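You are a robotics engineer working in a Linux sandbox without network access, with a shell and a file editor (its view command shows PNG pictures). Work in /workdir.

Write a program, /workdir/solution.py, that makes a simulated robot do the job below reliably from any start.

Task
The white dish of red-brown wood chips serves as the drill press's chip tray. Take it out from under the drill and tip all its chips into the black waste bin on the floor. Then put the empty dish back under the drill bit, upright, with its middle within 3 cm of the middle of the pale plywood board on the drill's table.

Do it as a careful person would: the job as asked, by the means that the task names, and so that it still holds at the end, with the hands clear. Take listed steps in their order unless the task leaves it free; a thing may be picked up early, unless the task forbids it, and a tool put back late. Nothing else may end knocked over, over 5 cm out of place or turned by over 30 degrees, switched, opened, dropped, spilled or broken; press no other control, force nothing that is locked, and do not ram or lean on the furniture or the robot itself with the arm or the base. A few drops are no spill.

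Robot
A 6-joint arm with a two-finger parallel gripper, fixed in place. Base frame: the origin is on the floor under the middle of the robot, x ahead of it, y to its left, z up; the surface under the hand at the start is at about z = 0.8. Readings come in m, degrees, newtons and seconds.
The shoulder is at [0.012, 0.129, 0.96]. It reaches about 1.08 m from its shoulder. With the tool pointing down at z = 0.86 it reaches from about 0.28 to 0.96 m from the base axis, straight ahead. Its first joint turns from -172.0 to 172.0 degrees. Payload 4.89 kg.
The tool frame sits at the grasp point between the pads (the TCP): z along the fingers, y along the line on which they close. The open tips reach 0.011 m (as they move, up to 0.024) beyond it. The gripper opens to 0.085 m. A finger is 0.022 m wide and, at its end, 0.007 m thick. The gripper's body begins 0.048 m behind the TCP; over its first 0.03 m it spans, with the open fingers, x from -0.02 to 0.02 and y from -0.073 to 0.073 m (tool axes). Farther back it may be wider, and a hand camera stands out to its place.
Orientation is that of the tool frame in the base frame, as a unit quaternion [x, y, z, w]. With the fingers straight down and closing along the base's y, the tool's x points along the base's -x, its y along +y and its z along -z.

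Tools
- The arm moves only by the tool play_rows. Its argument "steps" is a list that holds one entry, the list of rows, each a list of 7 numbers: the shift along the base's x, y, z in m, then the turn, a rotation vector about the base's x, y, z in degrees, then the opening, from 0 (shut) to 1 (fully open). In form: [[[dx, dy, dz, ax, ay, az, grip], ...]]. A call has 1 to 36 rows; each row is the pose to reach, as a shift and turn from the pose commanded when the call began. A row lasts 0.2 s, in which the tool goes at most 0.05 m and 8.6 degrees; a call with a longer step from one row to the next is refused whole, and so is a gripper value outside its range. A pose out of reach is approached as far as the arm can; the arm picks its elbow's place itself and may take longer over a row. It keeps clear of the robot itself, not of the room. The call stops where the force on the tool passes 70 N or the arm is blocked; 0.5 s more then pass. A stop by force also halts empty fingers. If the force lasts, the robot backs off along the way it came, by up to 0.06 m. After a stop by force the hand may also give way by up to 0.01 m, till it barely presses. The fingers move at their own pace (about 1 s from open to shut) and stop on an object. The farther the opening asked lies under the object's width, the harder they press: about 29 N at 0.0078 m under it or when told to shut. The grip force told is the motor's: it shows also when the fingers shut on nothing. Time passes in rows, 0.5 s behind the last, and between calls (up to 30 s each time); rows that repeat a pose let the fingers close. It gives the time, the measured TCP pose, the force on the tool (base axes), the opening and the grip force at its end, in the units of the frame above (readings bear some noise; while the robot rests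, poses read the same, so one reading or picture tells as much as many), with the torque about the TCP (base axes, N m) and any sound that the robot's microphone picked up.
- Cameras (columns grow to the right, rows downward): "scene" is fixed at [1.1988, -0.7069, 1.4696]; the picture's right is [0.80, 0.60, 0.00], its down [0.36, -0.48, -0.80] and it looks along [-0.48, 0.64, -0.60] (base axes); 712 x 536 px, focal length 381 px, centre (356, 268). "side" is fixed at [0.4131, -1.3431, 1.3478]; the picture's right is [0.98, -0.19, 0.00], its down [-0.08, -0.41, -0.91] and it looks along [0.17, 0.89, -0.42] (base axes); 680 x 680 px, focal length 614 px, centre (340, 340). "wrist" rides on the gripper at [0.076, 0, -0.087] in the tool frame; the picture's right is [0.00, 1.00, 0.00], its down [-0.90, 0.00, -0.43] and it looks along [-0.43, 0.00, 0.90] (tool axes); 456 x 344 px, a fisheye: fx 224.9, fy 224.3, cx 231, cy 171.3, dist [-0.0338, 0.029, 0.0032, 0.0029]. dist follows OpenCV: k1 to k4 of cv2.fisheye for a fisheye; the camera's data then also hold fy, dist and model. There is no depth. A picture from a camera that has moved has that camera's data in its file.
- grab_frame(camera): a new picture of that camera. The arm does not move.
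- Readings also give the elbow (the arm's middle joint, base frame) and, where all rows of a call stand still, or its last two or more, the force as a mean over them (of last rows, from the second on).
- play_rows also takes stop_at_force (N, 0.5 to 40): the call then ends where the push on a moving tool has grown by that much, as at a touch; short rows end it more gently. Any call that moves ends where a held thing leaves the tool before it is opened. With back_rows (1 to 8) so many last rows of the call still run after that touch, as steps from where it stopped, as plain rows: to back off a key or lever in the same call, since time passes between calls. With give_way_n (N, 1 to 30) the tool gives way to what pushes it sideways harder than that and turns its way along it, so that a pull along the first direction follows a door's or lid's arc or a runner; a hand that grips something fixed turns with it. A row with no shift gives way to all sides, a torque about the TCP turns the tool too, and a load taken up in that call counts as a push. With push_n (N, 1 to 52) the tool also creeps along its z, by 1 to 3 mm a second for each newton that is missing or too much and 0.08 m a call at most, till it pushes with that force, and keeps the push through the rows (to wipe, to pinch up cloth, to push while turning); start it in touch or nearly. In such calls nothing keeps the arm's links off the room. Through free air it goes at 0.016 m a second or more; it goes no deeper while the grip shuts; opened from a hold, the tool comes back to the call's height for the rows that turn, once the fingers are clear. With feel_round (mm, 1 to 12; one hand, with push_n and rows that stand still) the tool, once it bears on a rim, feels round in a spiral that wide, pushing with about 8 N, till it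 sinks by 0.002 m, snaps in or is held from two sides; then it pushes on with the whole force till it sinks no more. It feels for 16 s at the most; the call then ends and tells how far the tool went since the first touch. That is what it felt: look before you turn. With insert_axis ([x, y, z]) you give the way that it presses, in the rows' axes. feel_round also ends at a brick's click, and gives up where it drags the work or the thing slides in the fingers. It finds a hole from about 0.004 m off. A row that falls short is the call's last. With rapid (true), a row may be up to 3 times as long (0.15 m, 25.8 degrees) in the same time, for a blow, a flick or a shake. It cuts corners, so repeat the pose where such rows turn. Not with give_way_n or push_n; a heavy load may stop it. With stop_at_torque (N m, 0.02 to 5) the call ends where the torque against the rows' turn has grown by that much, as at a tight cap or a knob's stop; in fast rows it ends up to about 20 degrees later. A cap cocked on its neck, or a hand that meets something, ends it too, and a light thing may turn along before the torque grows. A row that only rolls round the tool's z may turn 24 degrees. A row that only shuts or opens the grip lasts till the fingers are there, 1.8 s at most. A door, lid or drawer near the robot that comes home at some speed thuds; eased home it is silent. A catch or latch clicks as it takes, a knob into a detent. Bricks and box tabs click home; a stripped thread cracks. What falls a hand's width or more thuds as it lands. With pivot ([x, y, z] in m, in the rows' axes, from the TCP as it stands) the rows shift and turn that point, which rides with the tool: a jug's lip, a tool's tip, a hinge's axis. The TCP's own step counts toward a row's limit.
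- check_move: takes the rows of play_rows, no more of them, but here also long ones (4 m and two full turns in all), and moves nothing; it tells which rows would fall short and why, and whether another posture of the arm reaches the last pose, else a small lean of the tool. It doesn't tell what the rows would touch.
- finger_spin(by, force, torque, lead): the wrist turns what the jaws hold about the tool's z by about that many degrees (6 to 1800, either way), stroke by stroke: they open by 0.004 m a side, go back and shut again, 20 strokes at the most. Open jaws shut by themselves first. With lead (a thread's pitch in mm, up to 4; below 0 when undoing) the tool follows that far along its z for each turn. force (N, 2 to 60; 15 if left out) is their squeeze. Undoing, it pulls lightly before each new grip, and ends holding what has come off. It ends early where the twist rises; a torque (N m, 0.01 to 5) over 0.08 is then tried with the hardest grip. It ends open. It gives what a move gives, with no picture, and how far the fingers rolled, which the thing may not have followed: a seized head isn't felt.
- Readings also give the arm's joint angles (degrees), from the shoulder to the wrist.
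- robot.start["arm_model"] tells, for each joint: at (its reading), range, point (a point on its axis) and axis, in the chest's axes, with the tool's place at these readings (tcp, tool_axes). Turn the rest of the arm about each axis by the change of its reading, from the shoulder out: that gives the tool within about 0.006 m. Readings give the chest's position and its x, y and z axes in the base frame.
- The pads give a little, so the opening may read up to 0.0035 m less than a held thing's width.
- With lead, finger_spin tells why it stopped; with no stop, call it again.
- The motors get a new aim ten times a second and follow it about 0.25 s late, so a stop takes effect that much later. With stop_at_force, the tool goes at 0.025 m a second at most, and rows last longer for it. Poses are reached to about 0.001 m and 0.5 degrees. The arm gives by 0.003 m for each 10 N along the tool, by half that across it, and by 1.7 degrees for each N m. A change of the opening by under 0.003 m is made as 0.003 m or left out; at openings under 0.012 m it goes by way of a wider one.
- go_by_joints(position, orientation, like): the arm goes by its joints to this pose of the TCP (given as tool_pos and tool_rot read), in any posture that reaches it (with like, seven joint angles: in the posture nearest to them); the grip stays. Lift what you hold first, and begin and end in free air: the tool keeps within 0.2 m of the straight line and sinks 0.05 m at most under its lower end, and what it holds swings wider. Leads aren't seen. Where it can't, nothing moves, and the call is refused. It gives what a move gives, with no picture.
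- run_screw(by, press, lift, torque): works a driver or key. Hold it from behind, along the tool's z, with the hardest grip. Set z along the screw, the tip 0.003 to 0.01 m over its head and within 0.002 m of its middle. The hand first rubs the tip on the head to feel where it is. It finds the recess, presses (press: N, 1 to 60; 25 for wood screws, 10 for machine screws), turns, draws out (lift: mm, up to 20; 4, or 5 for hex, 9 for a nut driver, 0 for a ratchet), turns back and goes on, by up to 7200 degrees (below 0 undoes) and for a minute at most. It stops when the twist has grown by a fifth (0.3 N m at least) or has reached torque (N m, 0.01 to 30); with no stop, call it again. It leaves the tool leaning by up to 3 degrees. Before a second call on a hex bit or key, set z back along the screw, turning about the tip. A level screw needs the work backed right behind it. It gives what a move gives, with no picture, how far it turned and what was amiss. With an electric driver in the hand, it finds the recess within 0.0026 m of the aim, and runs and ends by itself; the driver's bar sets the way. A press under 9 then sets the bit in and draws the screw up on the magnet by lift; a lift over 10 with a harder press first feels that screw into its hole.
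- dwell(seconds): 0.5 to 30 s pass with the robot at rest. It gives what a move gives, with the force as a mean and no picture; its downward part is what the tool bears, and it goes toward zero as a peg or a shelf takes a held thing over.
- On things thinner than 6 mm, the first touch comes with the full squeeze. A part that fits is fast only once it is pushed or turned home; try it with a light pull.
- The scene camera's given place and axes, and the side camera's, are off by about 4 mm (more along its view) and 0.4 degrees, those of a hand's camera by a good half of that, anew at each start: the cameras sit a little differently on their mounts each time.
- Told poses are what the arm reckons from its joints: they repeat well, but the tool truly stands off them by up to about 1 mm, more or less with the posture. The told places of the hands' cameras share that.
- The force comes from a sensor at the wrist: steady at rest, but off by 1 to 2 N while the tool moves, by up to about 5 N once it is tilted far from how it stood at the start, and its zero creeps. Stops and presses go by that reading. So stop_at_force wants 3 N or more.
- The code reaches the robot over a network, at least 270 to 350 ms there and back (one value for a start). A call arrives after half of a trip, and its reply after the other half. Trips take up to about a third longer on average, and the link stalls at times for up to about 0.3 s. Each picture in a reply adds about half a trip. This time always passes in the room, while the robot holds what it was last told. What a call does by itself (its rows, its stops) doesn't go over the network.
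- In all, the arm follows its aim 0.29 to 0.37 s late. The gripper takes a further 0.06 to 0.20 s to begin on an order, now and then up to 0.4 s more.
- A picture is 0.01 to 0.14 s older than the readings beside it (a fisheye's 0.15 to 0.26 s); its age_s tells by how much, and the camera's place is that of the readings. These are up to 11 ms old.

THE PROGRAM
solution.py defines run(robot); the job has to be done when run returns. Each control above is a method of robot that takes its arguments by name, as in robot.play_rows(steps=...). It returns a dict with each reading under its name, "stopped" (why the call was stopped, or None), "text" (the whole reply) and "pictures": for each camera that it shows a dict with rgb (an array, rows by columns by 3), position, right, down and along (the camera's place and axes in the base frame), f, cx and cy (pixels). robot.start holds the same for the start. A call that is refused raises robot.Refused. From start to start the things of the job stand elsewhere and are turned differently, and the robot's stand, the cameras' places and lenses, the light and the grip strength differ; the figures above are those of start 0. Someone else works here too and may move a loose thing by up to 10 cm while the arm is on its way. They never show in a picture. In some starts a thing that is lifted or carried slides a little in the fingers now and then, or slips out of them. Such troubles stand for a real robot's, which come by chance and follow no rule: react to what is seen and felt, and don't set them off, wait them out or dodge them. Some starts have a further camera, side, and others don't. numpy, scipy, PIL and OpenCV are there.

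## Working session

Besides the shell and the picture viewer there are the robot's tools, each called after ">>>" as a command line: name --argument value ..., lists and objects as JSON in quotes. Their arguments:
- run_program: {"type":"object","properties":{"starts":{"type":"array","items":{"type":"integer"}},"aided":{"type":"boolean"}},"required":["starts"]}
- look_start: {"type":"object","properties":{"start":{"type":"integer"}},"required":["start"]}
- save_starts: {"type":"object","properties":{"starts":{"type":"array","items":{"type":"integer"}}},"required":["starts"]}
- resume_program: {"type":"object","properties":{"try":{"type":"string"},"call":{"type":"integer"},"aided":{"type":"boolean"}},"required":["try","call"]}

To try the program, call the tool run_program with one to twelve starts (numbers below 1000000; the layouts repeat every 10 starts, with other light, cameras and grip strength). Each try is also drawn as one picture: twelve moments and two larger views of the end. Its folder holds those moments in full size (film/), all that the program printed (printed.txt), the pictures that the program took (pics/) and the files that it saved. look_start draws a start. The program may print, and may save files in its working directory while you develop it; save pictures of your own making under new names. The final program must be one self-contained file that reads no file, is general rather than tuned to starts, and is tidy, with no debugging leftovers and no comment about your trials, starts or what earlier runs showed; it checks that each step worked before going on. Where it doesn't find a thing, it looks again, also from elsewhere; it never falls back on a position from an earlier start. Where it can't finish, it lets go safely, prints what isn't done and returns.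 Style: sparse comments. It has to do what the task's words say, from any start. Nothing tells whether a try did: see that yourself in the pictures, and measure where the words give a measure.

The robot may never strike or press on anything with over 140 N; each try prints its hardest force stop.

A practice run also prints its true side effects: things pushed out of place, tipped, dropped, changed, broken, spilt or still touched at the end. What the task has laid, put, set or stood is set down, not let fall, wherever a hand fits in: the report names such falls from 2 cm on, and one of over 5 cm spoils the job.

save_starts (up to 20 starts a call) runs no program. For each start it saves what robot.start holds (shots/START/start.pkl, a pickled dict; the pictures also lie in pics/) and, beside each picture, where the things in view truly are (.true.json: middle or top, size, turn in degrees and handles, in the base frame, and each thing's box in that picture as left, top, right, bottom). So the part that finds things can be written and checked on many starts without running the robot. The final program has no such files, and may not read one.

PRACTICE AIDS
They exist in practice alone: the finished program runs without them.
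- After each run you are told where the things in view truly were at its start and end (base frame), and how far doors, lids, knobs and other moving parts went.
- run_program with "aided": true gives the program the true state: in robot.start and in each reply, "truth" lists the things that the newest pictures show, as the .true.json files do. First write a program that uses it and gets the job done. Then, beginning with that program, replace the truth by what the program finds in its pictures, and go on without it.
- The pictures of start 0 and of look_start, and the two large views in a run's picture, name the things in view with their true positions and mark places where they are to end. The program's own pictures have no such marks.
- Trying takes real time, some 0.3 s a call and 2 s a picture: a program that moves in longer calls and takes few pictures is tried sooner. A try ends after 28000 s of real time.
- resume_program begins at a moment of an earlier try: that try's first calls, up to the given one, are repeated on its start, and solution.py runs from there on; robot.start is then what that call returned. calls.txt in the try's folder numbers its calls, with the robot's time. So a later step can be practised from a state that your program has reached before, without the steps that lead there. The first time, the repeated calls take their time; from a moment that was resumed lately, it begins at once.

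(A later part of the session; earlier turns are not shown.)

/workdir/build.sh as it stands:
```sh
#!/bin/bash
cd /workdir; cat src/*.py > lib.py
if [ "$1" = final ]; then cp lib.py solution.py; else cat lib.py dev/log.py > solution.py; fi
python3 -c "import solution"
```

View /workdir/pics/z.png

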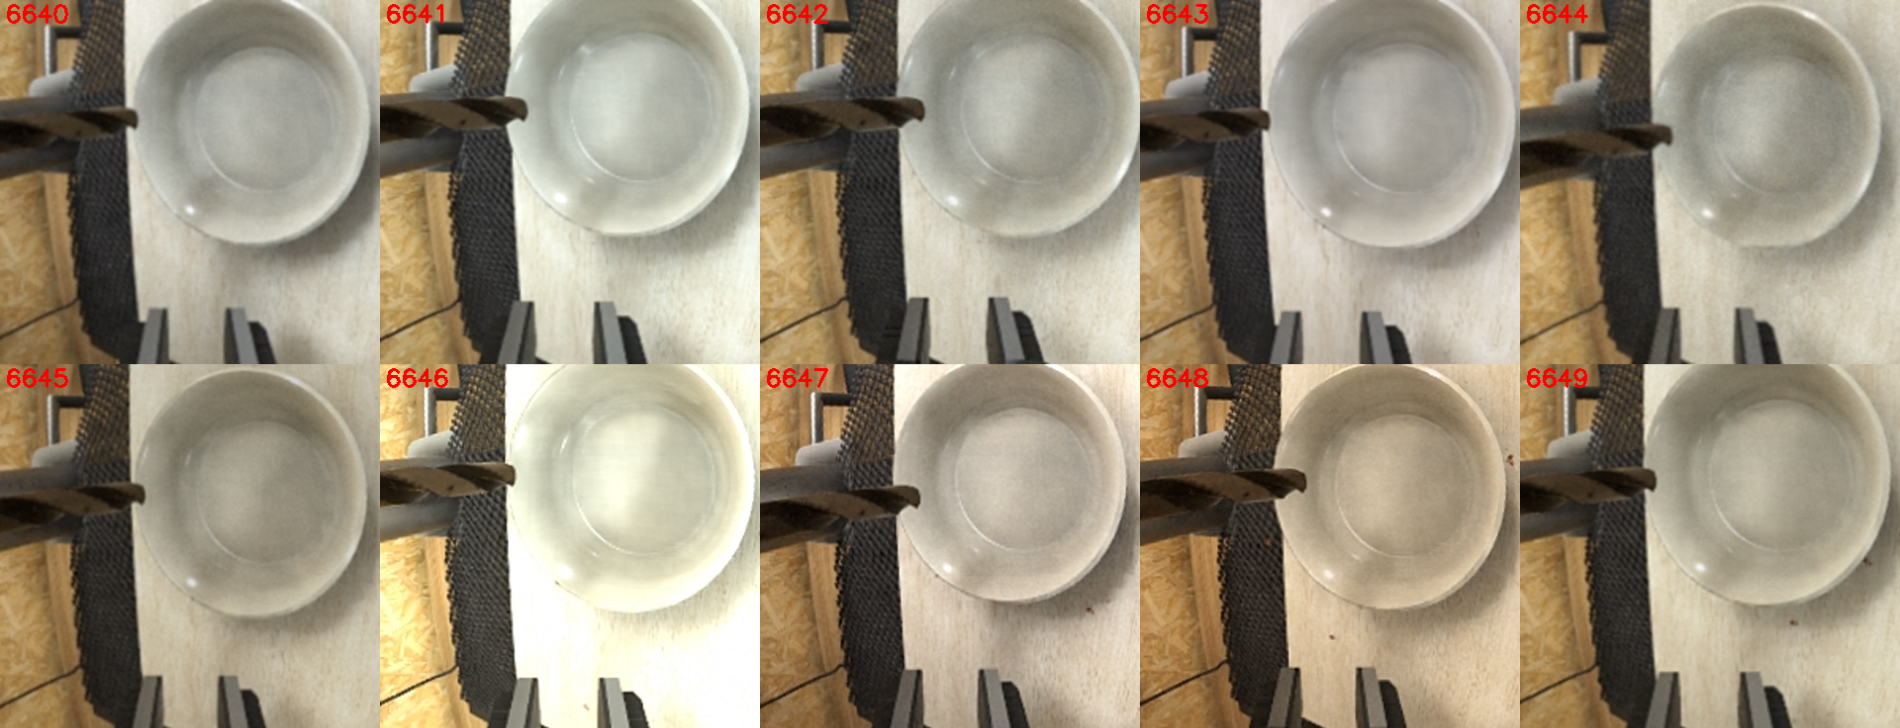

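View /workdir/pics/zs.png

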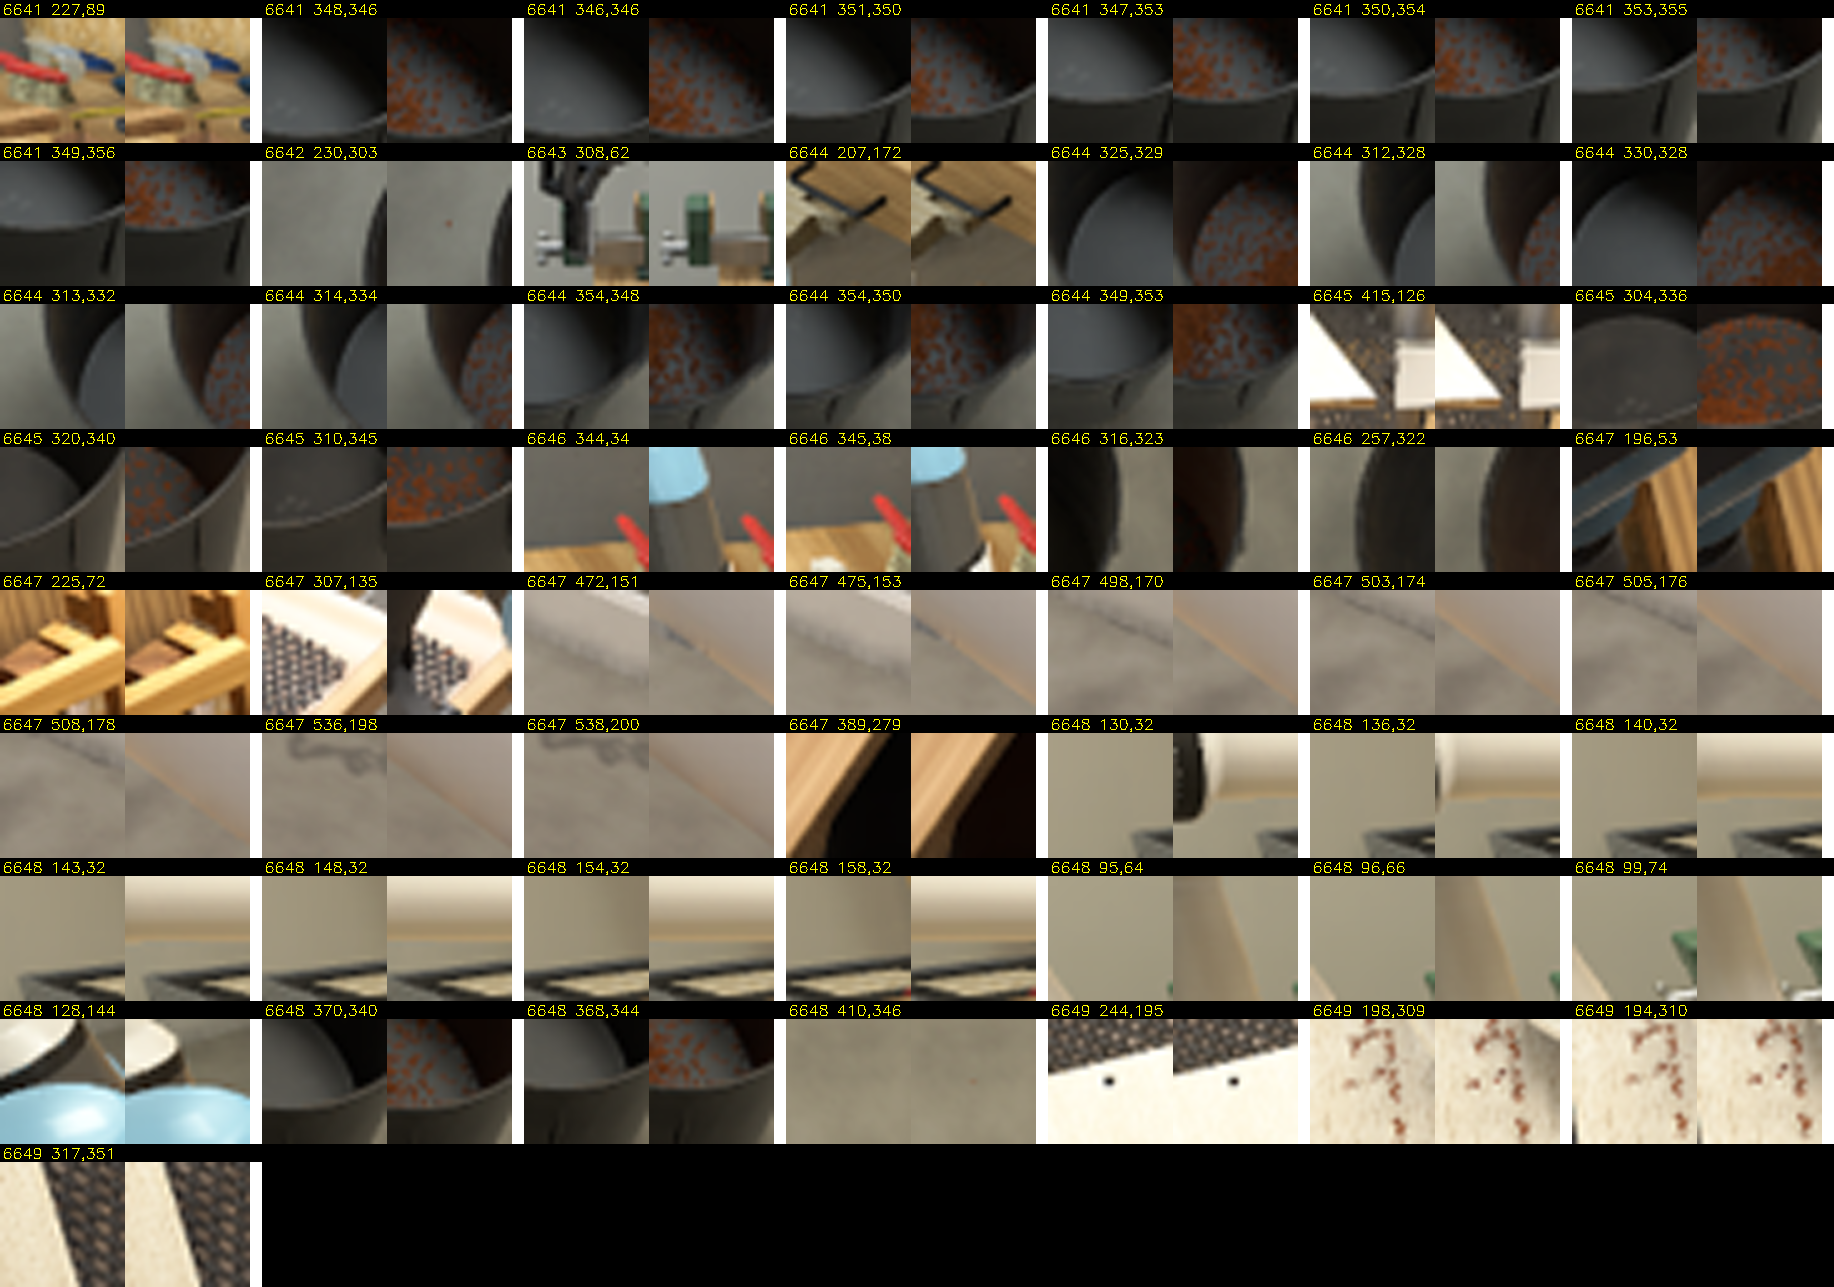

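```bash
cd /workdir && cat src/a_base.py src/c_plan.py src/d_arm.py; cat dev/zoomspecks.py; ls dev exp
```

```text
"""Empties the drill press's chip dish into the waste bin and puts it back under the bit."""
import itertools

import cv2
import numpy as np
from scipy.ndimage import uniform_filter1d
from scipy.optimize import least_squares
from scipy.spatial.transform import Rotation

UP = np.array([0.0, 0.0, 1.0])

DISH_R, DISH_H, DISH_WALL, DISH_LIP = 0.0495, 0.034, 0.003, 0.004
BOARD_L, BOARD_W = 0.326, 0.175
BIN_R, BIN_H = 0.153, 0.351
BENCH_BELOW_BOARD = 0.182

JAW, FINGERTIP, CAMERA = 0.085, 0.024, np.array([0.076, 0, -0.087])
STRADDLE, SLIM = 0.021, 0.009
LEAN = np.radians(25)
BITE, OFF_BOARD, STANDOFF, LIFT = 0.031, 0.0035, 0.048, 0.010
TIP, MAX_POURS = np.radians(133), 5
DISH_SEEN, HOLD_SEEN, BIN_SEEN, CHIP_SEEN, STRAY_SEEN = 0.18, 0.14, 0.2, 0.0004, 0.1
SOME_SLIDE, MUCH_SLIDE = 0.005, 0.011

# Boxes round the fixed parts, from the board's middle: along it, toward the column, up.
FIXTURES = np.array([
    [-2.00, 0.26, -0.43, 0.50, -1.00, -BENCH_BELOW_BOARD],  # bench
    [-0.22, 0.25, -0.14, 0.25, -0.18, 0.00],  # drill table
    [0.35, 0.42, -0.11, 0.11, -1.00, 0.01],  # roller stand
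    [-0.04, 0.04, 0.14, 0.23, 0.00, 0.30],  # column
    [-0.005, 0.005, 0.019, 0.029, 0.057, 0.17],  # bit
    [-0.025, 0.025, 0.00, 0.05, 0.165, 0.27],  # chuck
    [-0.07, 0.07, -0.045, 0.40, 0.26, 0.45],  # head
    [-0.03, 0.02, -0.08, 0.00, 0.30, 0.38],  # switch
    [-0.09, 0.09, -0.09, 0.40, 0.42, 0.56],  # belt cover
    [0.07, 0.17, -0.02, 0.30, 0.18, 0.52],  # feed handle
    [-0.10, -0.06, 0.00, 0.05, 0.26, 0.35],  # quill lock
    [-2.00, 2.00, 0.45, 0.60, -1.00, 1.50],  # wall
])
# Balls round the hand and its camera, in the tool frame: x, y, z, radius.
HAND_BALLS = np.array([
    [0, 0.014, -0.015, 0.015], [0, -0.014, -0.015, 0.015], [0, 0.03, -0.045, 0.018], [0, -0.03, -0.045, 0.018],
    [0, 0.046, -0.07, 0.02], [0, -0.046, -0.07, 0.02], [0, 0, -0.1, 0.042], [0, 0, -0.14, 0.042],
    [0, 0, -0.19, 0.042], [0.08, 0, -0.095, 0.03],
])
LINK_R, UPPER_ARM_R, UPPER_ARM_LEFT = 0.055, 0.075, 0.165
MAST, MAST_TO_ELBOW = np.array([-0.09, -0.17]), 0.102


class Trouble(Exception):
    """The job can't go on."""


class Stopped(Trouble):
    """The arm didn't get to the end of a move."""


class Regrip(Exception):
    """The dish needs a fresh grip."""


class Lost(Exception):
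    """The dish has left the fingers."""


# ---------------------------------------------------------------- poses

def heading(angle):
    return np.stack([np.cos(angle), np.sin(angle), np.zeros_like(angle)], -1)


def azimuth(v):
    return np.arctan2(v[..., 1], v[..., 0])


def wrap(angle):
    return (angle + np.pi) % (2 * np.pi) - np.pi


def turn(axis, angle):
    return Rotation.from_rotvec(np.asarray(axis) * np.asarray(angle)[..., None]).as_matrix()


def pose(p, R=np.eye(3)):
    p = np.asarray(p)
    T = np.zeros(np.broadcast_shapes(p.shape[:-1], R.shape[:-2]) + (4, 4))
    T[..., :3, :3], T[..., :3, 3], T[..., 3, 3] = R, p, 1
    return T


def place(T):
    return T[..., :3, 3]


def shifted(T, by):
    return pose(place(T) + by, T[..., :3, :3])


def apply(T, points):
    return points @ np.swapaxes(T[..., :3, :3], -1, -2) + place(T)[..., None, :]


def rotation_between(A, B):
    return Rotation.from_matrix(B[..., :3, :3] @ np.swapaxes(A[..., :3, :3], -1, -2)).as_rotvec()


def blend(A, B, s):
    s = np.asarray(s)
    return pose(place(A) + s[..., None] * (place(B) - place(A)), turn(rotation_between(A, B), s) @ A[..., :3, :3])


def distance(a, b):
    return np.linalg.norm(a - b, axis=-1)


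def step_lengths(path):
    return distance(place(path[1:]), place(path[:-1]))


def leaning(p, facing, lean):
    """The hand at p, its fingers leaning toward facing and closing that way, its camera on the right."""
    z = np.sin(lean) * heading(facing) - np.cos(lean) * UP
    x = heading(facing - np.pi / 2)
    return pose(p, np.c_[x, np.cross(z, x), z])


def pinch(dish_at, facing):
    """The hand on the near wall of a dish that stands at dish_at."""
    rim = leaning(dish_at - (DISH_R - DISH_WALL / 2) * heading(facing) + DISH_H * UP, facing, LEAN)
    return shifted(rim, (BITE - FINGERTIP) * rim[:3, 2])


def backed(T, by):
    return shifted(T, -by * T[:3, 2])


# The dish in the tool frame. Its own frame has the origin under its middle and x away from the fingers.
IDEAL_HOLD = np.linalg.inv(pinch(np.zeros(3), 0.0))


# ---------------------------------------------------------------- planning

class Planner:
    def __init__(self, start):
        model = start["arm_model"]
        points = np.array(model["point"]) + start["chest position"]
        tcp = np.array(model["tcp"]) + start["chest position"]
        left = heading(np.radians(model["at"][0] + 90))
        self.origin = points[0]
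        self.side = (points - self.origin) @ left
        flat = points - np.outer(self.side, left)
        self.upper, self.fore = np.linalg.norm(flat[3] - flat[1]), np.linalg.norm(flat[4] - flat[3])
        link = -np.array(model["axis"][5])
        self.neck = (tcp - points[5]) @ link
        self.hand = np.linalg.norm(tcp - points[5] - self.neck * link)
        self.limits = np.radians(np.delete(model["range"], 2, axis=0))
        self.board = self.bin = None
        self.pour_margin = 0.04

    def posture(self, path):
        """Joint angles, the places of elbow and wrist joints, and the reach to spare, for each pose."""
        x, z = path[:, :3, 0], path[:, :3, 2]
        wrist = place(path) - self.hand * z
        w = wrist - self.origin
        q1 = azimuth(w) - np.arcsin(np.clip(self.side[5] / np.hypot(w[:, 0], w[:, 1]), -1, 1))
        out, left = heading(q1), heading(q1 + np.pi / 2)
        q5 = np.arccos(np.clip((z * left).sum(1), -1, 1))
        neck = np.unwrap(np.pi / 2 + np.arctan2(-(z * out).sum(1), -z[:, 2]))
        link = np.sin(neck)[:, None] * out + np.cos(neck)[:, None] * UP
        knuckle = wrist - self.neck * link
        ahead, above = ((knuckle - self.origin) * out).sum(1), knuckle[:, 2] - self.origin[2]
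        span = np.hypot(ahead, above)
        q3 = np.arccos(np.clip((span**2 - self.upper**2 - self.fore**2) / (2 * self.upper * self.fore), -1, 1))
        q2 = np.arctan2(ahead, above) - np.arctan2(self.fore * np.sin(q3), self.upper + self.fore * np.cos(q3))
        q4 = q2 + q3 - neck + np.pi / 2
        q6 = np.unwrap(np.arctan2(-(x * np.cross(z, link)).sum(1), -(x * link).sum(1)))
        elbow = self.origin + self.upper * (np.sin(q2)[:, None] * out + np.cos(q2)[:, None] * UP) + self.side[3] * left
        joints = np.stack([elbow, knuckle + (self.side[4] - self.side[5]) * left, knuckle, wrist], 1)
        return np.c_[q1, q2, q3, q4, q5, q6], joints, self.upper + self.fore - span

    def room(self, path, hold=None):
        """For each pose, the clearance of arm, hand and held dish; -1 where the arm can't take the pose."""
        q, joints, spare = self.posture(path)
        hand, hand_r = apply(path, HAND_BALLS[:, :3]), HAND_BALLS[:, 3]
        if hold is not None:
            ring = 0.03 * heading(np.arange(6) * np.pi / 3) + DISH_H / 2 * UP
            hand, hand_r = np.concatenate([hand, apply(path @ hold, ring)], 1), np.r_[hand_r, [0.023] * 6]
        forearm = joints[:, :1] + np.linspace(0, 1, 7)[:, None] * (joints[:, 1:2] - joints[:, :1])
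        left = heading(q[:, :1] + np.pi / 2)
        upper_arm = self.origin + np.linspace(0.4, 1, 7)[:, None] * (joints[:, :1] - self.origin)
        balls = np.concatenate([hand, upper_arm + UPPER_ARM_LEFT * left, forearm, joints[:, 2:]], 1)
        radii = np.r_[hand_r, [UPPER_ARM_R] * 7, [LINK_R] * 9]
        gap = np.ones(balls.shape[:2])
        if self.board is not None:
            local = apply(np.linalg.inv(self.board), balls)[..., None, :]
            outside = np.maximum(np.maximum(FIXTURES[:, 0::2] - local, local - FIXTURES[:, 1::2]), 0)
            gap = np.linalg.norm(outside, axis=-1).min(-1)
        if self.bin is not None:
            beside = np.maximum(np.linalg.norm(balls[..., :2] - self.bin[:2], axis=-1) - BIN_R, 0)
            gap = np.minimum(gap, np.hypot(beside, np.maximum(balls[..., 2] - BIN_H, 0)))
        to_forearm = np.linalg.norm(hand[:, :, None] - forearm[:, None], axis=-1).min(2) - hand_r - LINK_R
        able = ((q > self.limits[:, 0] + 0.06) & (q < self.limits[:, 1] - 0.06)).all(1)
        able &= (np.sin(q[:, 4]) > 0.27) & (spare > 0.012) & (to_forearm.min(1) > 0.01)
        elbow = joints[:, :1] + np.linspace(0, self.side[1], 5)[:, None] * left
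        to_mast = 3 * (distance(elbow[..., :2], MAST).min(1) - MAST_TO_ELBOW)
        return np.where(able, np.minimum((gap - radii).min(1), to_mast), -1.0)

    def polar(self, T):
        v = place(T) - self.origin
        return np.array([np.hypot(v[0], v[1]), azimuth(v), v[2]])

    def routes(self, A, B):
        """Ways from A to B that arc round the arm's base, with and without a via point, turning either way."""
        a, b = self.polar(A), self.polar(B)
        least = wrap(azimuth(B[:3, 0]) - azimuth(A[:3, 0]))
        vias = [(a + b) / 2]
        for share, inward, rise in itertools.product((0.02, 0.25, 0.5, 0.75, 0.98), (0, 0.1, 0.2), (0, 0.07)):
            via = a + share * (b - a)
            vias.append([via[0] - inward, via[1], max(a[2], b[2]) + rise])
        for via in vias:
            r, angle, z = np.r_[np.linspace(a, via, 13), np.linspace(via, b, 13)[1:]].T
            points = self.origin + r[:, None] * heading(angle) + z[:, None] * UP
            run = np.r_[0, np.cumsum(np.linalg.norm(np.diff(points, axis=0), axis=1) + 1e-5)]
            share = run / run[-1]
            for yaw in (least, least - np.copysign(2 * np.pi, least)):
                tilt = blend(A, pose(place(A), turn(UP, -yaw) @ B[:3, :3]), share)[:, :3, :3]
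                yield run[-1] + 0.03 * abs(yaw), pose(points, turn(UP, share * yaw) @ tilt)

    def route(self, A, B, hold=None, then=None, margins=(0.04, 0.025, 0.012)):
        """The shortest way from A to B with the widest margin, after which the poses in then can be run; or None."""
        at_start, at_end = self.room(A[None], hold)[0], self.room(B[None], hold)[0]
        if at_end < -0.015:
            return None
        ways = [way for _, way in sorted(self.routes(A, B), key=lambda option: option[0])]
        for margin, way in itertools.product(margins, ways):
            needed = np.minimum(max(at_start, -0.03) + 0.15 * distance(place(way), place(A)),
                                at_end + 0.15 * distance(place(way), place(B))) - 0.005
            room = self.room(way if then is None else np.r_[way, then], hold)
            if (room[:len(way)] > needed.clip(max=margin))[1:].all() and (room[len(way):] > 0).all():
                return way
        return None

    def grip_room(self, dish, facing):
        T = pinch(dish, facing)
        return min(self.room(np.stack([T, backed(T, STANDOFF)])).min(), 0.015)

    def grip(self, dish, facing):
        """The pinch on the standing dish, turned off the given facing as far as the room calls for."""
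        offsets = np.radians(np.arange(-60, 61, 10))
        return pinch(dish, facing + max(offsets, key=lambda by: self.grip_room(dish, facing + by) - 0.006 * abs(by)))

    def tipping(self, hold, height, short, toward, twist):
        """Tool poses that tip the dish over its far lip, with the lip over the bin."""
        angles = np.linspace(0, TIP, 20)
        outward = azimuth(self.bin - self.origin)
        yaws = outward + toward + twist * (1 - angles / TIP)
        R = turn(UP, yaws) @ turn([0, 1, 0], angles)
        still_calm = np.clip(1 - angles / np.radians(40), 0, 1)
        lips = self.bin + (BIN_H + height) * UP - 0.015 * heading(yaws)
        lips -= (short + 0.03 * still_calm)[:, None] * heading(outward)
        return pose(lips - R @ [DISH_R, 0, DISH_H], R) @ np.linalg.inv(hold)

    def pour(self, start, hold):
        """(Way to the bin, tipping poses), as low and as well centred as the arm allows."""
        options = itertools.product(np.arange(0.18, 0.55, 0.04), (0, 0.025, 0.05, 0.075),
                                    np.radians(np.arange(140, 300, 10)), np.radians([0, 40, -40, 80, -80]))
        for option in sorted(options, key=lambda o: o[0] + 2 * o[1] + 40 * o[1]**2 + 0.02 * abs(o[3])):
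            tip = self.tipping(hold, *option)
            if all(self.room(poses, hold).min() > self.pour_margin for poses in (tip[[0, 10, -1]], tip)):
                way = self.route(start, tip[0], hold, then=tip)
                if way is not None:
                    return way, tip
        raise Trouble("the bin is out of reach")

    def rolling(self, tip, hold):
        """Poses that roll the hand about its own axis at the end of a tip, toward the side with more room."""
        rolls = []
        for sense in (1, -1):
            roll = tip[-1] @ pose(np.zeros(3), turn(UP, sense * np.radians(np.arange(0, 121, 10))))
            free = self.room(np.r_[tip, roll], hold)[len(tip) + 1:] > self.pour_margin - 0.01
            rolls.append(roll[:1 + np.cumprod(free).sum()])
        return max(rolls, key=len)


# ---------------------------------------------------------------- moving

def legs(path, speed, spin, seconds):
    """The rows along a path, split into calls of about so many seconds that each start and end gently."""
    turns = np.degrees(np.linalg.norm(rotation_between(path[:-1], path[1:]), axis=1))
    clock = np.r_[0, np.cumsum(np.maximum(step_lengths(path) / speed, turns / spin) + 1e-6)]
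    calls = int(np.ceil(clock[-1] / seconds))
    cruise = int(np.ceil(clock[-1] / calls / 0.2))
    ramp = min(4, (cruise + 1) // 2)
    rows = np.arange(1, cruise + ramp + 1)
    pace = np.minimum(np.minimum(rows, rows[::-1]), ramp + 1)
    for call in range(calls):
        at = np.interp((call + np.cumsum(pace) / pace.sum()) * clock[-1] / calls, clock, np.arange(len(path)))
        index = np.minimum(at.astype(int), len(path) - 2)
        yield blend(path[index], path[index + 1], at - index)


class Arm:
    def __init__(self, robot):
        self.robot, self.last = robot, robot.start
        self.opening = STRADDLE
        self.mount = fit_mount(View(robot.start["pictures"]["wrist"]), self.pose, robot.start["width"])

    @property
    def pose(self):
        return pose(self.last["tool_pos"], Rotation.from_quat(self.last["tool_rot"]).as_matrix())

    @property
    def pinching(self):
        return 0.0025 < self.last["width"] < 0.011

    def play(self, poses, **options):
        here = self.pose
        rows = np.c_[place(poses) - place(here), np.degrees(rotation_between(here, poses)),
                     np.full(len(poses), self.opening / JAW)]
        self.last = self.robot.play_rows(steps=[rows.round(5).tolist()], **options)

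    def set_opening(self, opening):
        self.opening = opening
        self.play(self.pose[None])

    def step(self, rows, **options):
        """Runs one call; tells whether the tool got to its end."""
        self.play(rows, **options)
        if self.opening == 0 and not self.pinching:
            raise Lost
        missed = distance(place(self.pose), place(rows[-1])) > 0.01
        missed |= np.linalg.norm(rotation_between(self.pose, rows[-1])) > np.radians(5)
        return not (self.last["stopped"] or missed)

    def strides(self, path, speed=0.15, spin=30.0, seconds=5.0):
        """Follows the path, and yields after each call."""
        for rows in legs(np.array([self.pose, *path]), speed, spin, seconds):
            if not self.step(rows):
                raise Stopped("the arm was stopped on its way")
            yield

    def follow(self, path, **pace):
        for _ in self.strides(path, **pace):
            pass

    def feel(self, path, speed, force=4.0):
        """Creeps along the path; tells whether something was touched."""
        calls = legs(np.array([self.pose, *path]), speed, 10, 6)
        return not all(self.step(rows, stop_at_force=force) for rows in calls)

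    def picture(self, camera):
        return self.robot.grab_frame(camera=camera)["pictures"][camera]

    def look(self):
        camera = self.picture("wrist")
        return View({**camera, "position": camera["position"] + self.pose[:3, :3] @ self.mount}, self.pose)
import sys,glob,cv2,numpy as np
def red(a):
    a=a.astype(np.float32); return np.log((a[...,2]+4)/(a[...,1]+4))
tiles=[]
for d in sys.argv[2:]:
    fs=sorted(glob.glob(d+'/film/*.png'))
    a,b=cv2.imread(fs[0]),cv2.imread(fs[-1])
    diff=red(b)-cv2.dilate(red(a),np.ones((3,3),np.uint8))
    m=((diff>0.08)&(b[...,2]>45)&(red(b)>0.13)).astype(np.uint8)
    n,lab,st,c=cv2.connectedComponentsWithStats(m)
    change=cv2.blur(np.abs(a.astype(np.float32)-b).mean(2),(11,11))
    dark=cv2.blur(a.astype(np.float32).mean(2),(11,11))
    for i in range(1,n):
        x,y=c[i].round().astype(int)
        if st[i,4]<=14 and change[y,x]<22 and dark[y,x]>48:
            t=[cv2.resize(cv2.getRectSubPix(im,(25,25),(float(x),float(y))),(125,125),interpolation=cv2.INTER_CUBIC) for im in (a,b)]
            t=np.hstack(t+[np.full((125,12,3),255,np.uint8)]); t=np.vstack([np.zeros((18,t.shape[1],3),np.uint8),t])
            cv2.putText(t,'%s %d,%d'%(d[-4:],x,y),(2,14),0,0.5,(0,255,255),1); tiles.append(t)
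print(len(tiles))
while len(tiles)%7: tiles.append(0*tiles[0])
cv2.imwrite(sys.argv[1],np.vstack([np.hstack(tiles[i:i+7]) for i in range(0,len(tiles),7)]))
dev:
explore1.py
explore2.py
explore3.py
explore4.py
first.py
fling.py
grips.py
log.py
motion.py
plan.py
strays.py
x1.py
zoomspecks.py

exp:
close.py
head.py
inject.py
origin.py
shake.py
tip.py
```

```bash
cd /workdir && ./build.sh final && cp solution.py solution_v5.py && rm -rf src_v5 && cp -r src src_v5 && grep -nE "open\(|imwrite|imread|pickle|json|truth|print\(" solution.py; python3 -m pyflakes solution.py 2>&1 | head; awk 'length>120' solution.py | wc -l; cat src/b_vision.py
```

```text
1062:        print(f"Giving up: {trouble}.")
1066:            print("The dish couldn't be stood down safely.")
1068:        print("Not done: chips are left in the dish.")
1070:        print("Not done: the dish isn't on the middle of the board.")
python3.13: No module named pyflakes
0


# ---------------------------------------------------------------- seeing

# The fingers and knuckles as the hand camera sees them when nearly shut: one half, in the tool frame.
HAND_OUTLINE = np.array([[0.012, 0, 0.028], [0.012, 0.021, 0.028], [0.016, 0.03, -0.012], [0.02, 0.045, -0.02],
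                         [0.022, 0.075, -0.055], [0.05, 0.075, -0.085], [0.05, 0, -0.09]])


class View:
    """One picture. Its maps are NaN where the lens's edge, the hand or the dish at hold hides the room."""

    def __init__(self, camera, tool=None, hold=None):
        self.camera = camera
        self.position = np.asarray(camera["position"], float)
        self.axes = np.array([camera["right"], camera["down"], camera["along"]], float)
        self.tool = tool
        rgb = cv2.GaussianBlur(np.asarray(camera["rgb"], np.float32), (0, 0), 0.7)
        hidden = np.zeros(rgb.shape[:2], np.uint8)
        if camera.get("model") == "fisheye":
            cv2.circle(hidden, (int(camera["cx"]), int(camera["cy"])), int(1.03 * camera["f"]), 1, -1)
            hidden = 1 - hidden
        if tool is not None:
            corners = np.r_[HAND_OUTLINE, HAND_OUTLINE[::-1] * [1, -1, 1]]
            outline = np.linspace(corners, np.roll(corners, -1, 0), 6, axis=1).reshape(-1, 3)
            cv2.fillPoly(hidden, [self.pixels(apply(tool, outline)).astype(np.int32)], 1)
        if hold is not None:
            dish = self.pixels(apply(tool @ hold, np.r_[circle(DISH_R + 0.004, DISH_H), circle(DISH_R - 0.01)]))
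            cv2.fillConvexPoly(hidden, cv2.convexHull(dish.astype(np.int32)), 1)
        rgb[hidden > 0] = np.nan
        self.pale = np.log(rgb.min(2) + 12)
        self.bright = np.log(rgb.mean(2) + 12)
        self.warmth = np.log((rgb[..., 0] + 4) / (rgb[..., 2] + 4))
        self.chips = np.clip((np.log((rgb[..., 0] + 4) / (rgb[..., 1] + 4)) - 0.42) / 0.14, 0, 1)
        self.layers = np.dstack([self.pale, self.warmth, self.chips])

    def pixels(self, points):
        c = self.camera
        x, y, z = np.moveaxis((points - self.position) @ self.axes.T, -1, 0)
        if c.get("model") == "fisheye":
            off = np.hypot(x, y) + 1e-9
            t = np.arctan2(off, z)
            scale = t * np.polyval(np.r_[c["dist"][::-1], 1], t * t) / off
        else:
            scale = 1 / np.maximum(z, 1e-3)
        return np.stack([c["cx"] + c["f"] * scale * x, c["cy"] + c.get("fy", c["f"]) * scale * y], -1)

    @staticmethod
    def read(image, pixels):
        grid = np.clip(pixels, -9, 9999).astype(np.float32).reshape(-1, pixels.shape[-2], 2)
        values = cv2.remap(image, grid, None, cv2.INTER_LINEAR, borderValue=[np.nan] * 4)
        return values.reshape(pixels.shape[:-1] + image.shape[2:])

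    def at(self, image, points):
        return self.read(image, self.pixels(points))

    def normals(self, outline):
        """The pixels of closed outlines (anticlockwise from above), and their outward directions."""
        pixels = self.pixels(outline)
        along = np.roll(pixels, -1, -2) - np.roll(pixels, 1, -2)
        return pixels, along[..., ::-1] * [-1, 1] / (np.linalg.norm(along, axis=-1, keepdims=True) + 1e-6)

    def across(self, image, outline, gap):
        """The map read so many pixels inside of the outlines and outside of them."""
        pixels, outward = self.normals(outline)
        return self.read(image, pixels - gap * outward), self.read(image, pixels + gap * outward)


def vote(contrast, scale):
    """Mean agreement along the last axis, from -1 to 1; hidden points count as 0."""
    return np.nan_to_num(contrast / (np.abs(contrast) + scale)).mean(-1)


def seen_mean(values):
    seen = np.isfinite(values)
    return np.where(seen, values, 0).sum(-1) / np.maximum(seen.sum(-1), 1), seen.mean(-1)


def lattice(*axes):
    return np.stack(np.meshgrid(*axes, indexing="ij"), -1).reshape(-1, len(axes))


def scored(score, candidates):
    return np.concatenate([score(part) for part in np.array_split(candidates, len(candidates) // 4000 + 1)])


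def climb(score, guess, steps, reach=2, rounds=3):
    """Best parameters on a lattice about the guess, made finer each round."""
    best, steps = np.asarray(guess, float), np.asarray(steps, float)
    for _ in range(rounds):
        candidates = best + lattice(*[np.arange(-n, n + 1) * step if step else [0.0]
                                      for n, step in zip(np.broadcast_to(reach, steps.shape), steps)])
        scores = scored(score, candidates)
        best, steps, reach = candidates[scores.argmax()], steps / 2, 2
    return best, scores.max()


def fit_mount(view, tool, opening):
    """How far the hand camera sits off its told place, in the tool frame, from the pale sides of the two pads."""
    near, far, heel, tip = opening / 2 + 0.001, opening / 2 + 0.0065, -0.029, 0.005
    sides = [([near, heel + 0.002], [near, tip - 0.002], [1, 0], 12),
             ([far, heel + 0.002], [far, tip - 0.012], [-1, 0], 8),
             ([near + 0.0015, heel], [far - 0.0015, heel], [0, 1.3], 6)]
    edge = np.concatenate([np.linspace([0.011, *a], [0.011, *b], n) for a, b, _, n in sides])
    inward = 0.0006 * np.concatenate([[[0, *way]] * n for _, _, way, n in sides])
    inside, outside = (np.r_[points, points * [1, -1, 1]] for points in (edge + inward, edge - inward))

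    def score(p):
        pad, beside = (view.at(view.bright, apply(tool, points - p[:, None])) for points in (inside, outside))
        return vote(pad - beside, 0.5)

    offset, agreement = climb(score, np.zeros(3), [0.001] * 3, 9, 4)
    return offset if agreement > 0.25 else np.zeros(3)


def circle(radius, z=0.0, count=48):
    return radius * heading(np.arange(count) * 2 * np.pi / count) + z * UP


def rectangle(grow, per_side):
    corners = np.array([[1, 1, 0], [-1, 1, 0], [-1, -1, 0], [1, -1, 0]]) * [BOARD_L / 2 + grow, BOARD_W / 2 + grow, 0]
    share = (np.arange(per_side)[:, None] + 0.5) / per_side
    return (corners[:, None] + share * (np.roll(corners, -1, 0) - corners)[:, None]).reshape(-1, 3)


def board_pose(p):
    return pose(p[..., :3], turn(UP, p[..., 3]))


def board_patch(view, p, per_side=4):
    """How well a pale, plain rectangle with a dark border on all sides fits."""
    T = board_pose(p)
    inner, outer = apply(T, rectangle(-0.016, per_side)), apply(T, rectangle(0.016, per_side))
    contrast = view.at(view.pale, inner) - view.at(view.pale, outer) - 0.25 - np.abs(view.at(view.warmth, inner))
    sides = vote(contrast.reshape(-1, 4, per_side), 0.3)
    return (sides.mean(1) + sides.min(1)) / 2


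def spot_board(view, origin):
    """The likeliest board in a picture, anywhere in reach: (score, [x, y, z, yaw])."""
    cells = lattice(np.arange(-1.1, 1.2, 0.018), np.arange(-1.1, 1.1, 0.018), np.arange(0.88, 1.1, 0.035))
    reach = distance(cells[:, :2], origin[:2])
    cells = cells[(reach > 0.5) & (reach < 1.1) & (cells[:, 2] < view.position[2] - 0.15)]
    if not len(cells):
        return -1.0, None
    facing = azimuth(cells - origin)
    probes = cells[:, None] + np.array([-0.09, 0, 0.09])[:, None] * heading(facing - np.pi / 2)[:, None]
    plain = scored(lambda P: (view.at(view.pale, P) > np.nanpercentile(view.pale, 60)).sum(1), probes) >= 2
    if not plain.any():
        return -1.0, None
    candidates = np.concatenate([np.c_[cells[plain], facing[plain] + np.radians(off - 90)]
                                 for off in range(-40, 41, 10)])
    scores = scored(lambda p: board_patch(view, p), candidates)
    fits = [climb(lambda p: board_patch(view, p, 8), candidates[i], [0.008, 0.008, 0.012, 0.06], rounds=2)
            for i in np.argsort(-scores)[:4]]
    best, score = max(fits, key=lambda fit: fit[1])
    return score, best


def board_edges(view, p, reach):
    """Where the picture darkens most across the board's outline: (pixels, normals); NaN where it doesn't."""
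    pixels, outward = view.normals(apply(board_pose(p), rectangle(0, 24)))
    offsets = np.arange(-reach - 1, reach + 1.1, 0.25)
    profile = np.exp(view.read(view.pale, pixels[:, None] + offsets[:, None] * outward[:, None]))
    drop = profile[:, :-8] - profile[:, 8:]
    best = np.nan_to_num(drop).argmax(1)
    sharp = drop.max(1) > 0.12 * profile[:, 0]
    edges = np.where(sharp[:, None], pixels + offsets[4:-4][best, None] * outward, np.nan)
    return edges, outward, np.isfinite(drop).all(1)


def fit_board(views, guess, level=False):
    """The board's outline fitted to all the views: ([x, y, z, yaw], share of its visible edge that agrees)."""
    free = np.array([1, 1, 0 if level else 1, 5])
    best, _ = climb(lambda p: sum(board_patch(view, p, 8) for view in views), guess, 0.01 * free, 3, 2)
    for reach in (14, 8, 4, 3):
        found = [board_edges(view, best, reach) for view in views]

        def misses(step):
            outline = apply(board_pose(best + step * free), rectangle(0, 24))
            return np.concatenate([((view.pixels(outline) - edges) * outward).sum(1)
                                   for view, (edges, outward, _) in zip(views, found)])

        step = least_squares(lambda step: np.nan_to_num(misses(step)), np.zeros(4), loss="cauchy", f_scale=reach / 5).x
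        agrees = np.abs(misses(step)) < 2
        best = best + step * free
    visible = np.concatenate([seen for _, _, seen in found])
    return best, agrees[visible].mean() if visible.mean() > 0.35 else 0.0


def bin_patch(view, p):
    """How well a black opening with a lighter floor about it fits."""
    centres = np.c_[p, np.zeros(len(p))][:, None]
    inner = view.at(view.bright, centres + circle(BIN_R - 0.025, BIN_H, 24))
    outer = view.at(view.bright, centres + circle(BIN_R + 0.03, BIN_H, 24))
    return vote(outer - inner - 0.15, 0.4)


def bin_edges(view, p):
    rims = np.c_[p, np.zeros(len(p))][:, None] + circle(BIN_R, BIN_H)
    inner, outer = view.across(view.bright, rims, 2.5)
    return vote(outer - inner, 0.5) + 0.5 * bin_patch(view, p)


def spot_bin(views, near, radius):
    """The likeliest bin within radius of near: (score in the best of the views, place on the floor)."""
    cells = near[:2] + lattice(np.arange(-radius, radius, 0.015), np.arange(-radius, radius, 0.015))
    best = cells[scored(lambda p: sum(bin_patch(view, p) for view in views), cells).argmax()]
    best, _ = climb(lambda p: sum(bin_edges(view, p) for view in views), best, [0.005, 0.005], 5)
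    return max(bin_patch(view, best[None])[0] for view in views), np.r_[best, 0.0]


def rim_score(view, T, gap):
    """How well dish poses fit: the rim is a ring free of chips, with an edge on either side of it."""
    outer_edge = apply(T, circle(DISH_R, DISH_H - 0.001, 64))
    inner_edge = apply(T, circle(DISH_R - DISH_LIP, DISH_H, 64))
    near = ((outer_edge - outer_edge.mean(-2, keepdims=True)) * (view.position - outer_edge)).sum(-1) > 0
    rim, beyond = view.across(view.layers, outer_edge, gap)
    within, lip = view.across(view.layers, inner_edge, gap)
    step = uniform_filter1d(np.nan_to_num(rim - beyond), 3, axis=-2, mode="wrap")
    outline = np.maximum(step[..., 0], -0.6 * step[..., 0]) + np.maximum(-step[..., 1], 0)
    stray = np.maximum(rim[..., 2], beyond[..., 2])
    stray = np.nan_to_num(np.where(near, stray, np.maximum(stray, within[..., 2])))
    inside = (lip - within)[..., 0] * np.where(near, 1, 1 - stray)
    return vote(outline * (1 - stray), 0.15) + 0.6 * vote(inside, 0.15) - stray.mean(-1)


def fit_rim(view, poses, candidates, steps, cost=lambda p: 0):
    """The best of the candidate parameters of poses, refined: (score, parameters)."""
    scores = scored(lambda p: rim_score(view, poses(p), 1.7) - cost(p), candidates)
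    fits = [climb(lambda p: rim_score(view, poses(p), 1.3) - cost(p), candidates[i], steps)
            for i in np.argsort(-scores)[:10]]
    best, score = max(fits, key=lambda fit: fit[1])
    return score, best


def chips_seen(view, T):
    """The share of the dish's opening that shows chips."""
    rings = np.concatenate([circle(r, DISH_H, int(3000 * r)) for r in np.arange(0.002, DISH_R - 0.006, 0.002)])
    return seen_mean(view.at(view.chips, apply(T, rings)))[0]


def strays_seen(view, T):
    """The points of the dish's floor where a single chip shows: a small spot, redder than what is about it."""
    rgb = cv2.GaussianBlur(np.asarray(view.camera["rgb"], np.float32), (0, 0), 0.8)
    redness = np.log((2 * rgb[..., 0] + 8) / (rgb[..., 1] + rgb[..., 2] + 8))
    spots = cv2.morphologyEx(redness, cv2.MORPH_TOPHAT, np.ones((11, 11), np.uint8))
    floor = apply(T, np.concatenate([circle(r, 0.005, int(9000 * r)) for r in np.arange(0.0005, 0.041, 0.0007)]))
    return floor[view.at(spots, floor) > STRAY_SEEN]


def spot_chips(view, near, radius):
    """The foot of the likeliest dish with chips about near: (score, place)."""
    cells = near + lattice(np.arange(-radius, radius, 0.005), np.arange(-radius, radius, 0.005), [0.0])
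    disc, ring = np.r_[circle(0.01, 0.02, 6), circle(0.024, 0.02, 14)], circle(DISH_R - 0.002, DISH_H, 24)

    def score(p):
        chips, seen = seen_mean(view.at(view.chips, p[:, None] + disc))
        white, _ = seen_mean(np.clip(1.3 - 2 * view.at(view.warmth, p[:, None] + ring), 0, 1))
        return chips * white * np.minimum(2 * seen, 1)

    scores = scored(score, cells)
    return scores.max(), cells[scores.argmax()]


def fit_standing(view, near, radius, cost=lambda p: 0):
    """The dish standing upright within radius of near, at that height: (score, place)."""
    span = np.arange(-radius, radius, 0.002)
    return fit_rim(view, pose, near + lattice(span, span, [0.0]), [0.001, 0.001, 0], cost)


def fit_empty(view, near, radius):
    """As fit_standing, for a dish that is white within. It shows less clearly, so nearer places are favoured."""
    dark = np.clip((np.nanpercentile(view.pale, 95) - view.pale - 0.85) / 0.3, 0, 1) * (1 - view.chips)
    opening = np.r_[circle(0.02, DISH_H, 8), circle(0.04, DISH_H, 24)]
    return fit_standing(view, near, radius,
                        lambda p: 2 * seen_mean(view.at(dark, p[:, None] + opening))[0] + distance(p, near))


def slid_hold(p):
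    """The hold after a slide along the fingers, and a droop and a roll about the pads."""
    pads = np.array([0, 0, FINGERTIP - 0.012])
    R = turn([1, 0, 0], p[..., 1]) @ turn([0, 1, 0], p[..., 2])
    return pose(pads - R @ pads + p[..., :1] * UP, R) @ IDEAL_HOLD


def fit_slip(view, last_slide):
    """How the dish has moved in the fingers: (score, [slide, droop, roll])."""
    angles = np.radians(np.arange(-6, 7, 2))
    return fit_rim(view, lambda p: view.tool @ slid_hold(p), lattice(np.arange(-0.002, 0.03, 0.0015), angles, angles),
                   [0.0007, 0.015, 0.015], lambda p: np.abs(p - [last_slide, 0, 0]) @ [2.0, 0.7, 0.5])


def is_bare(view, spot):
    """Whether the bench shows nothing but wood about the spot."""
    warmth = view.at(view.warmth, spot + np.concatenate([circle(r, count=24) for r in (0.02, 0.04, 0.06, 0.075)]))
    warmth = warmth[np.isfinite(warmth)]
    return len(warmth) > 60 and np.median(warmth) > 0.2 and np.ptp(warmth) < 0.5
```

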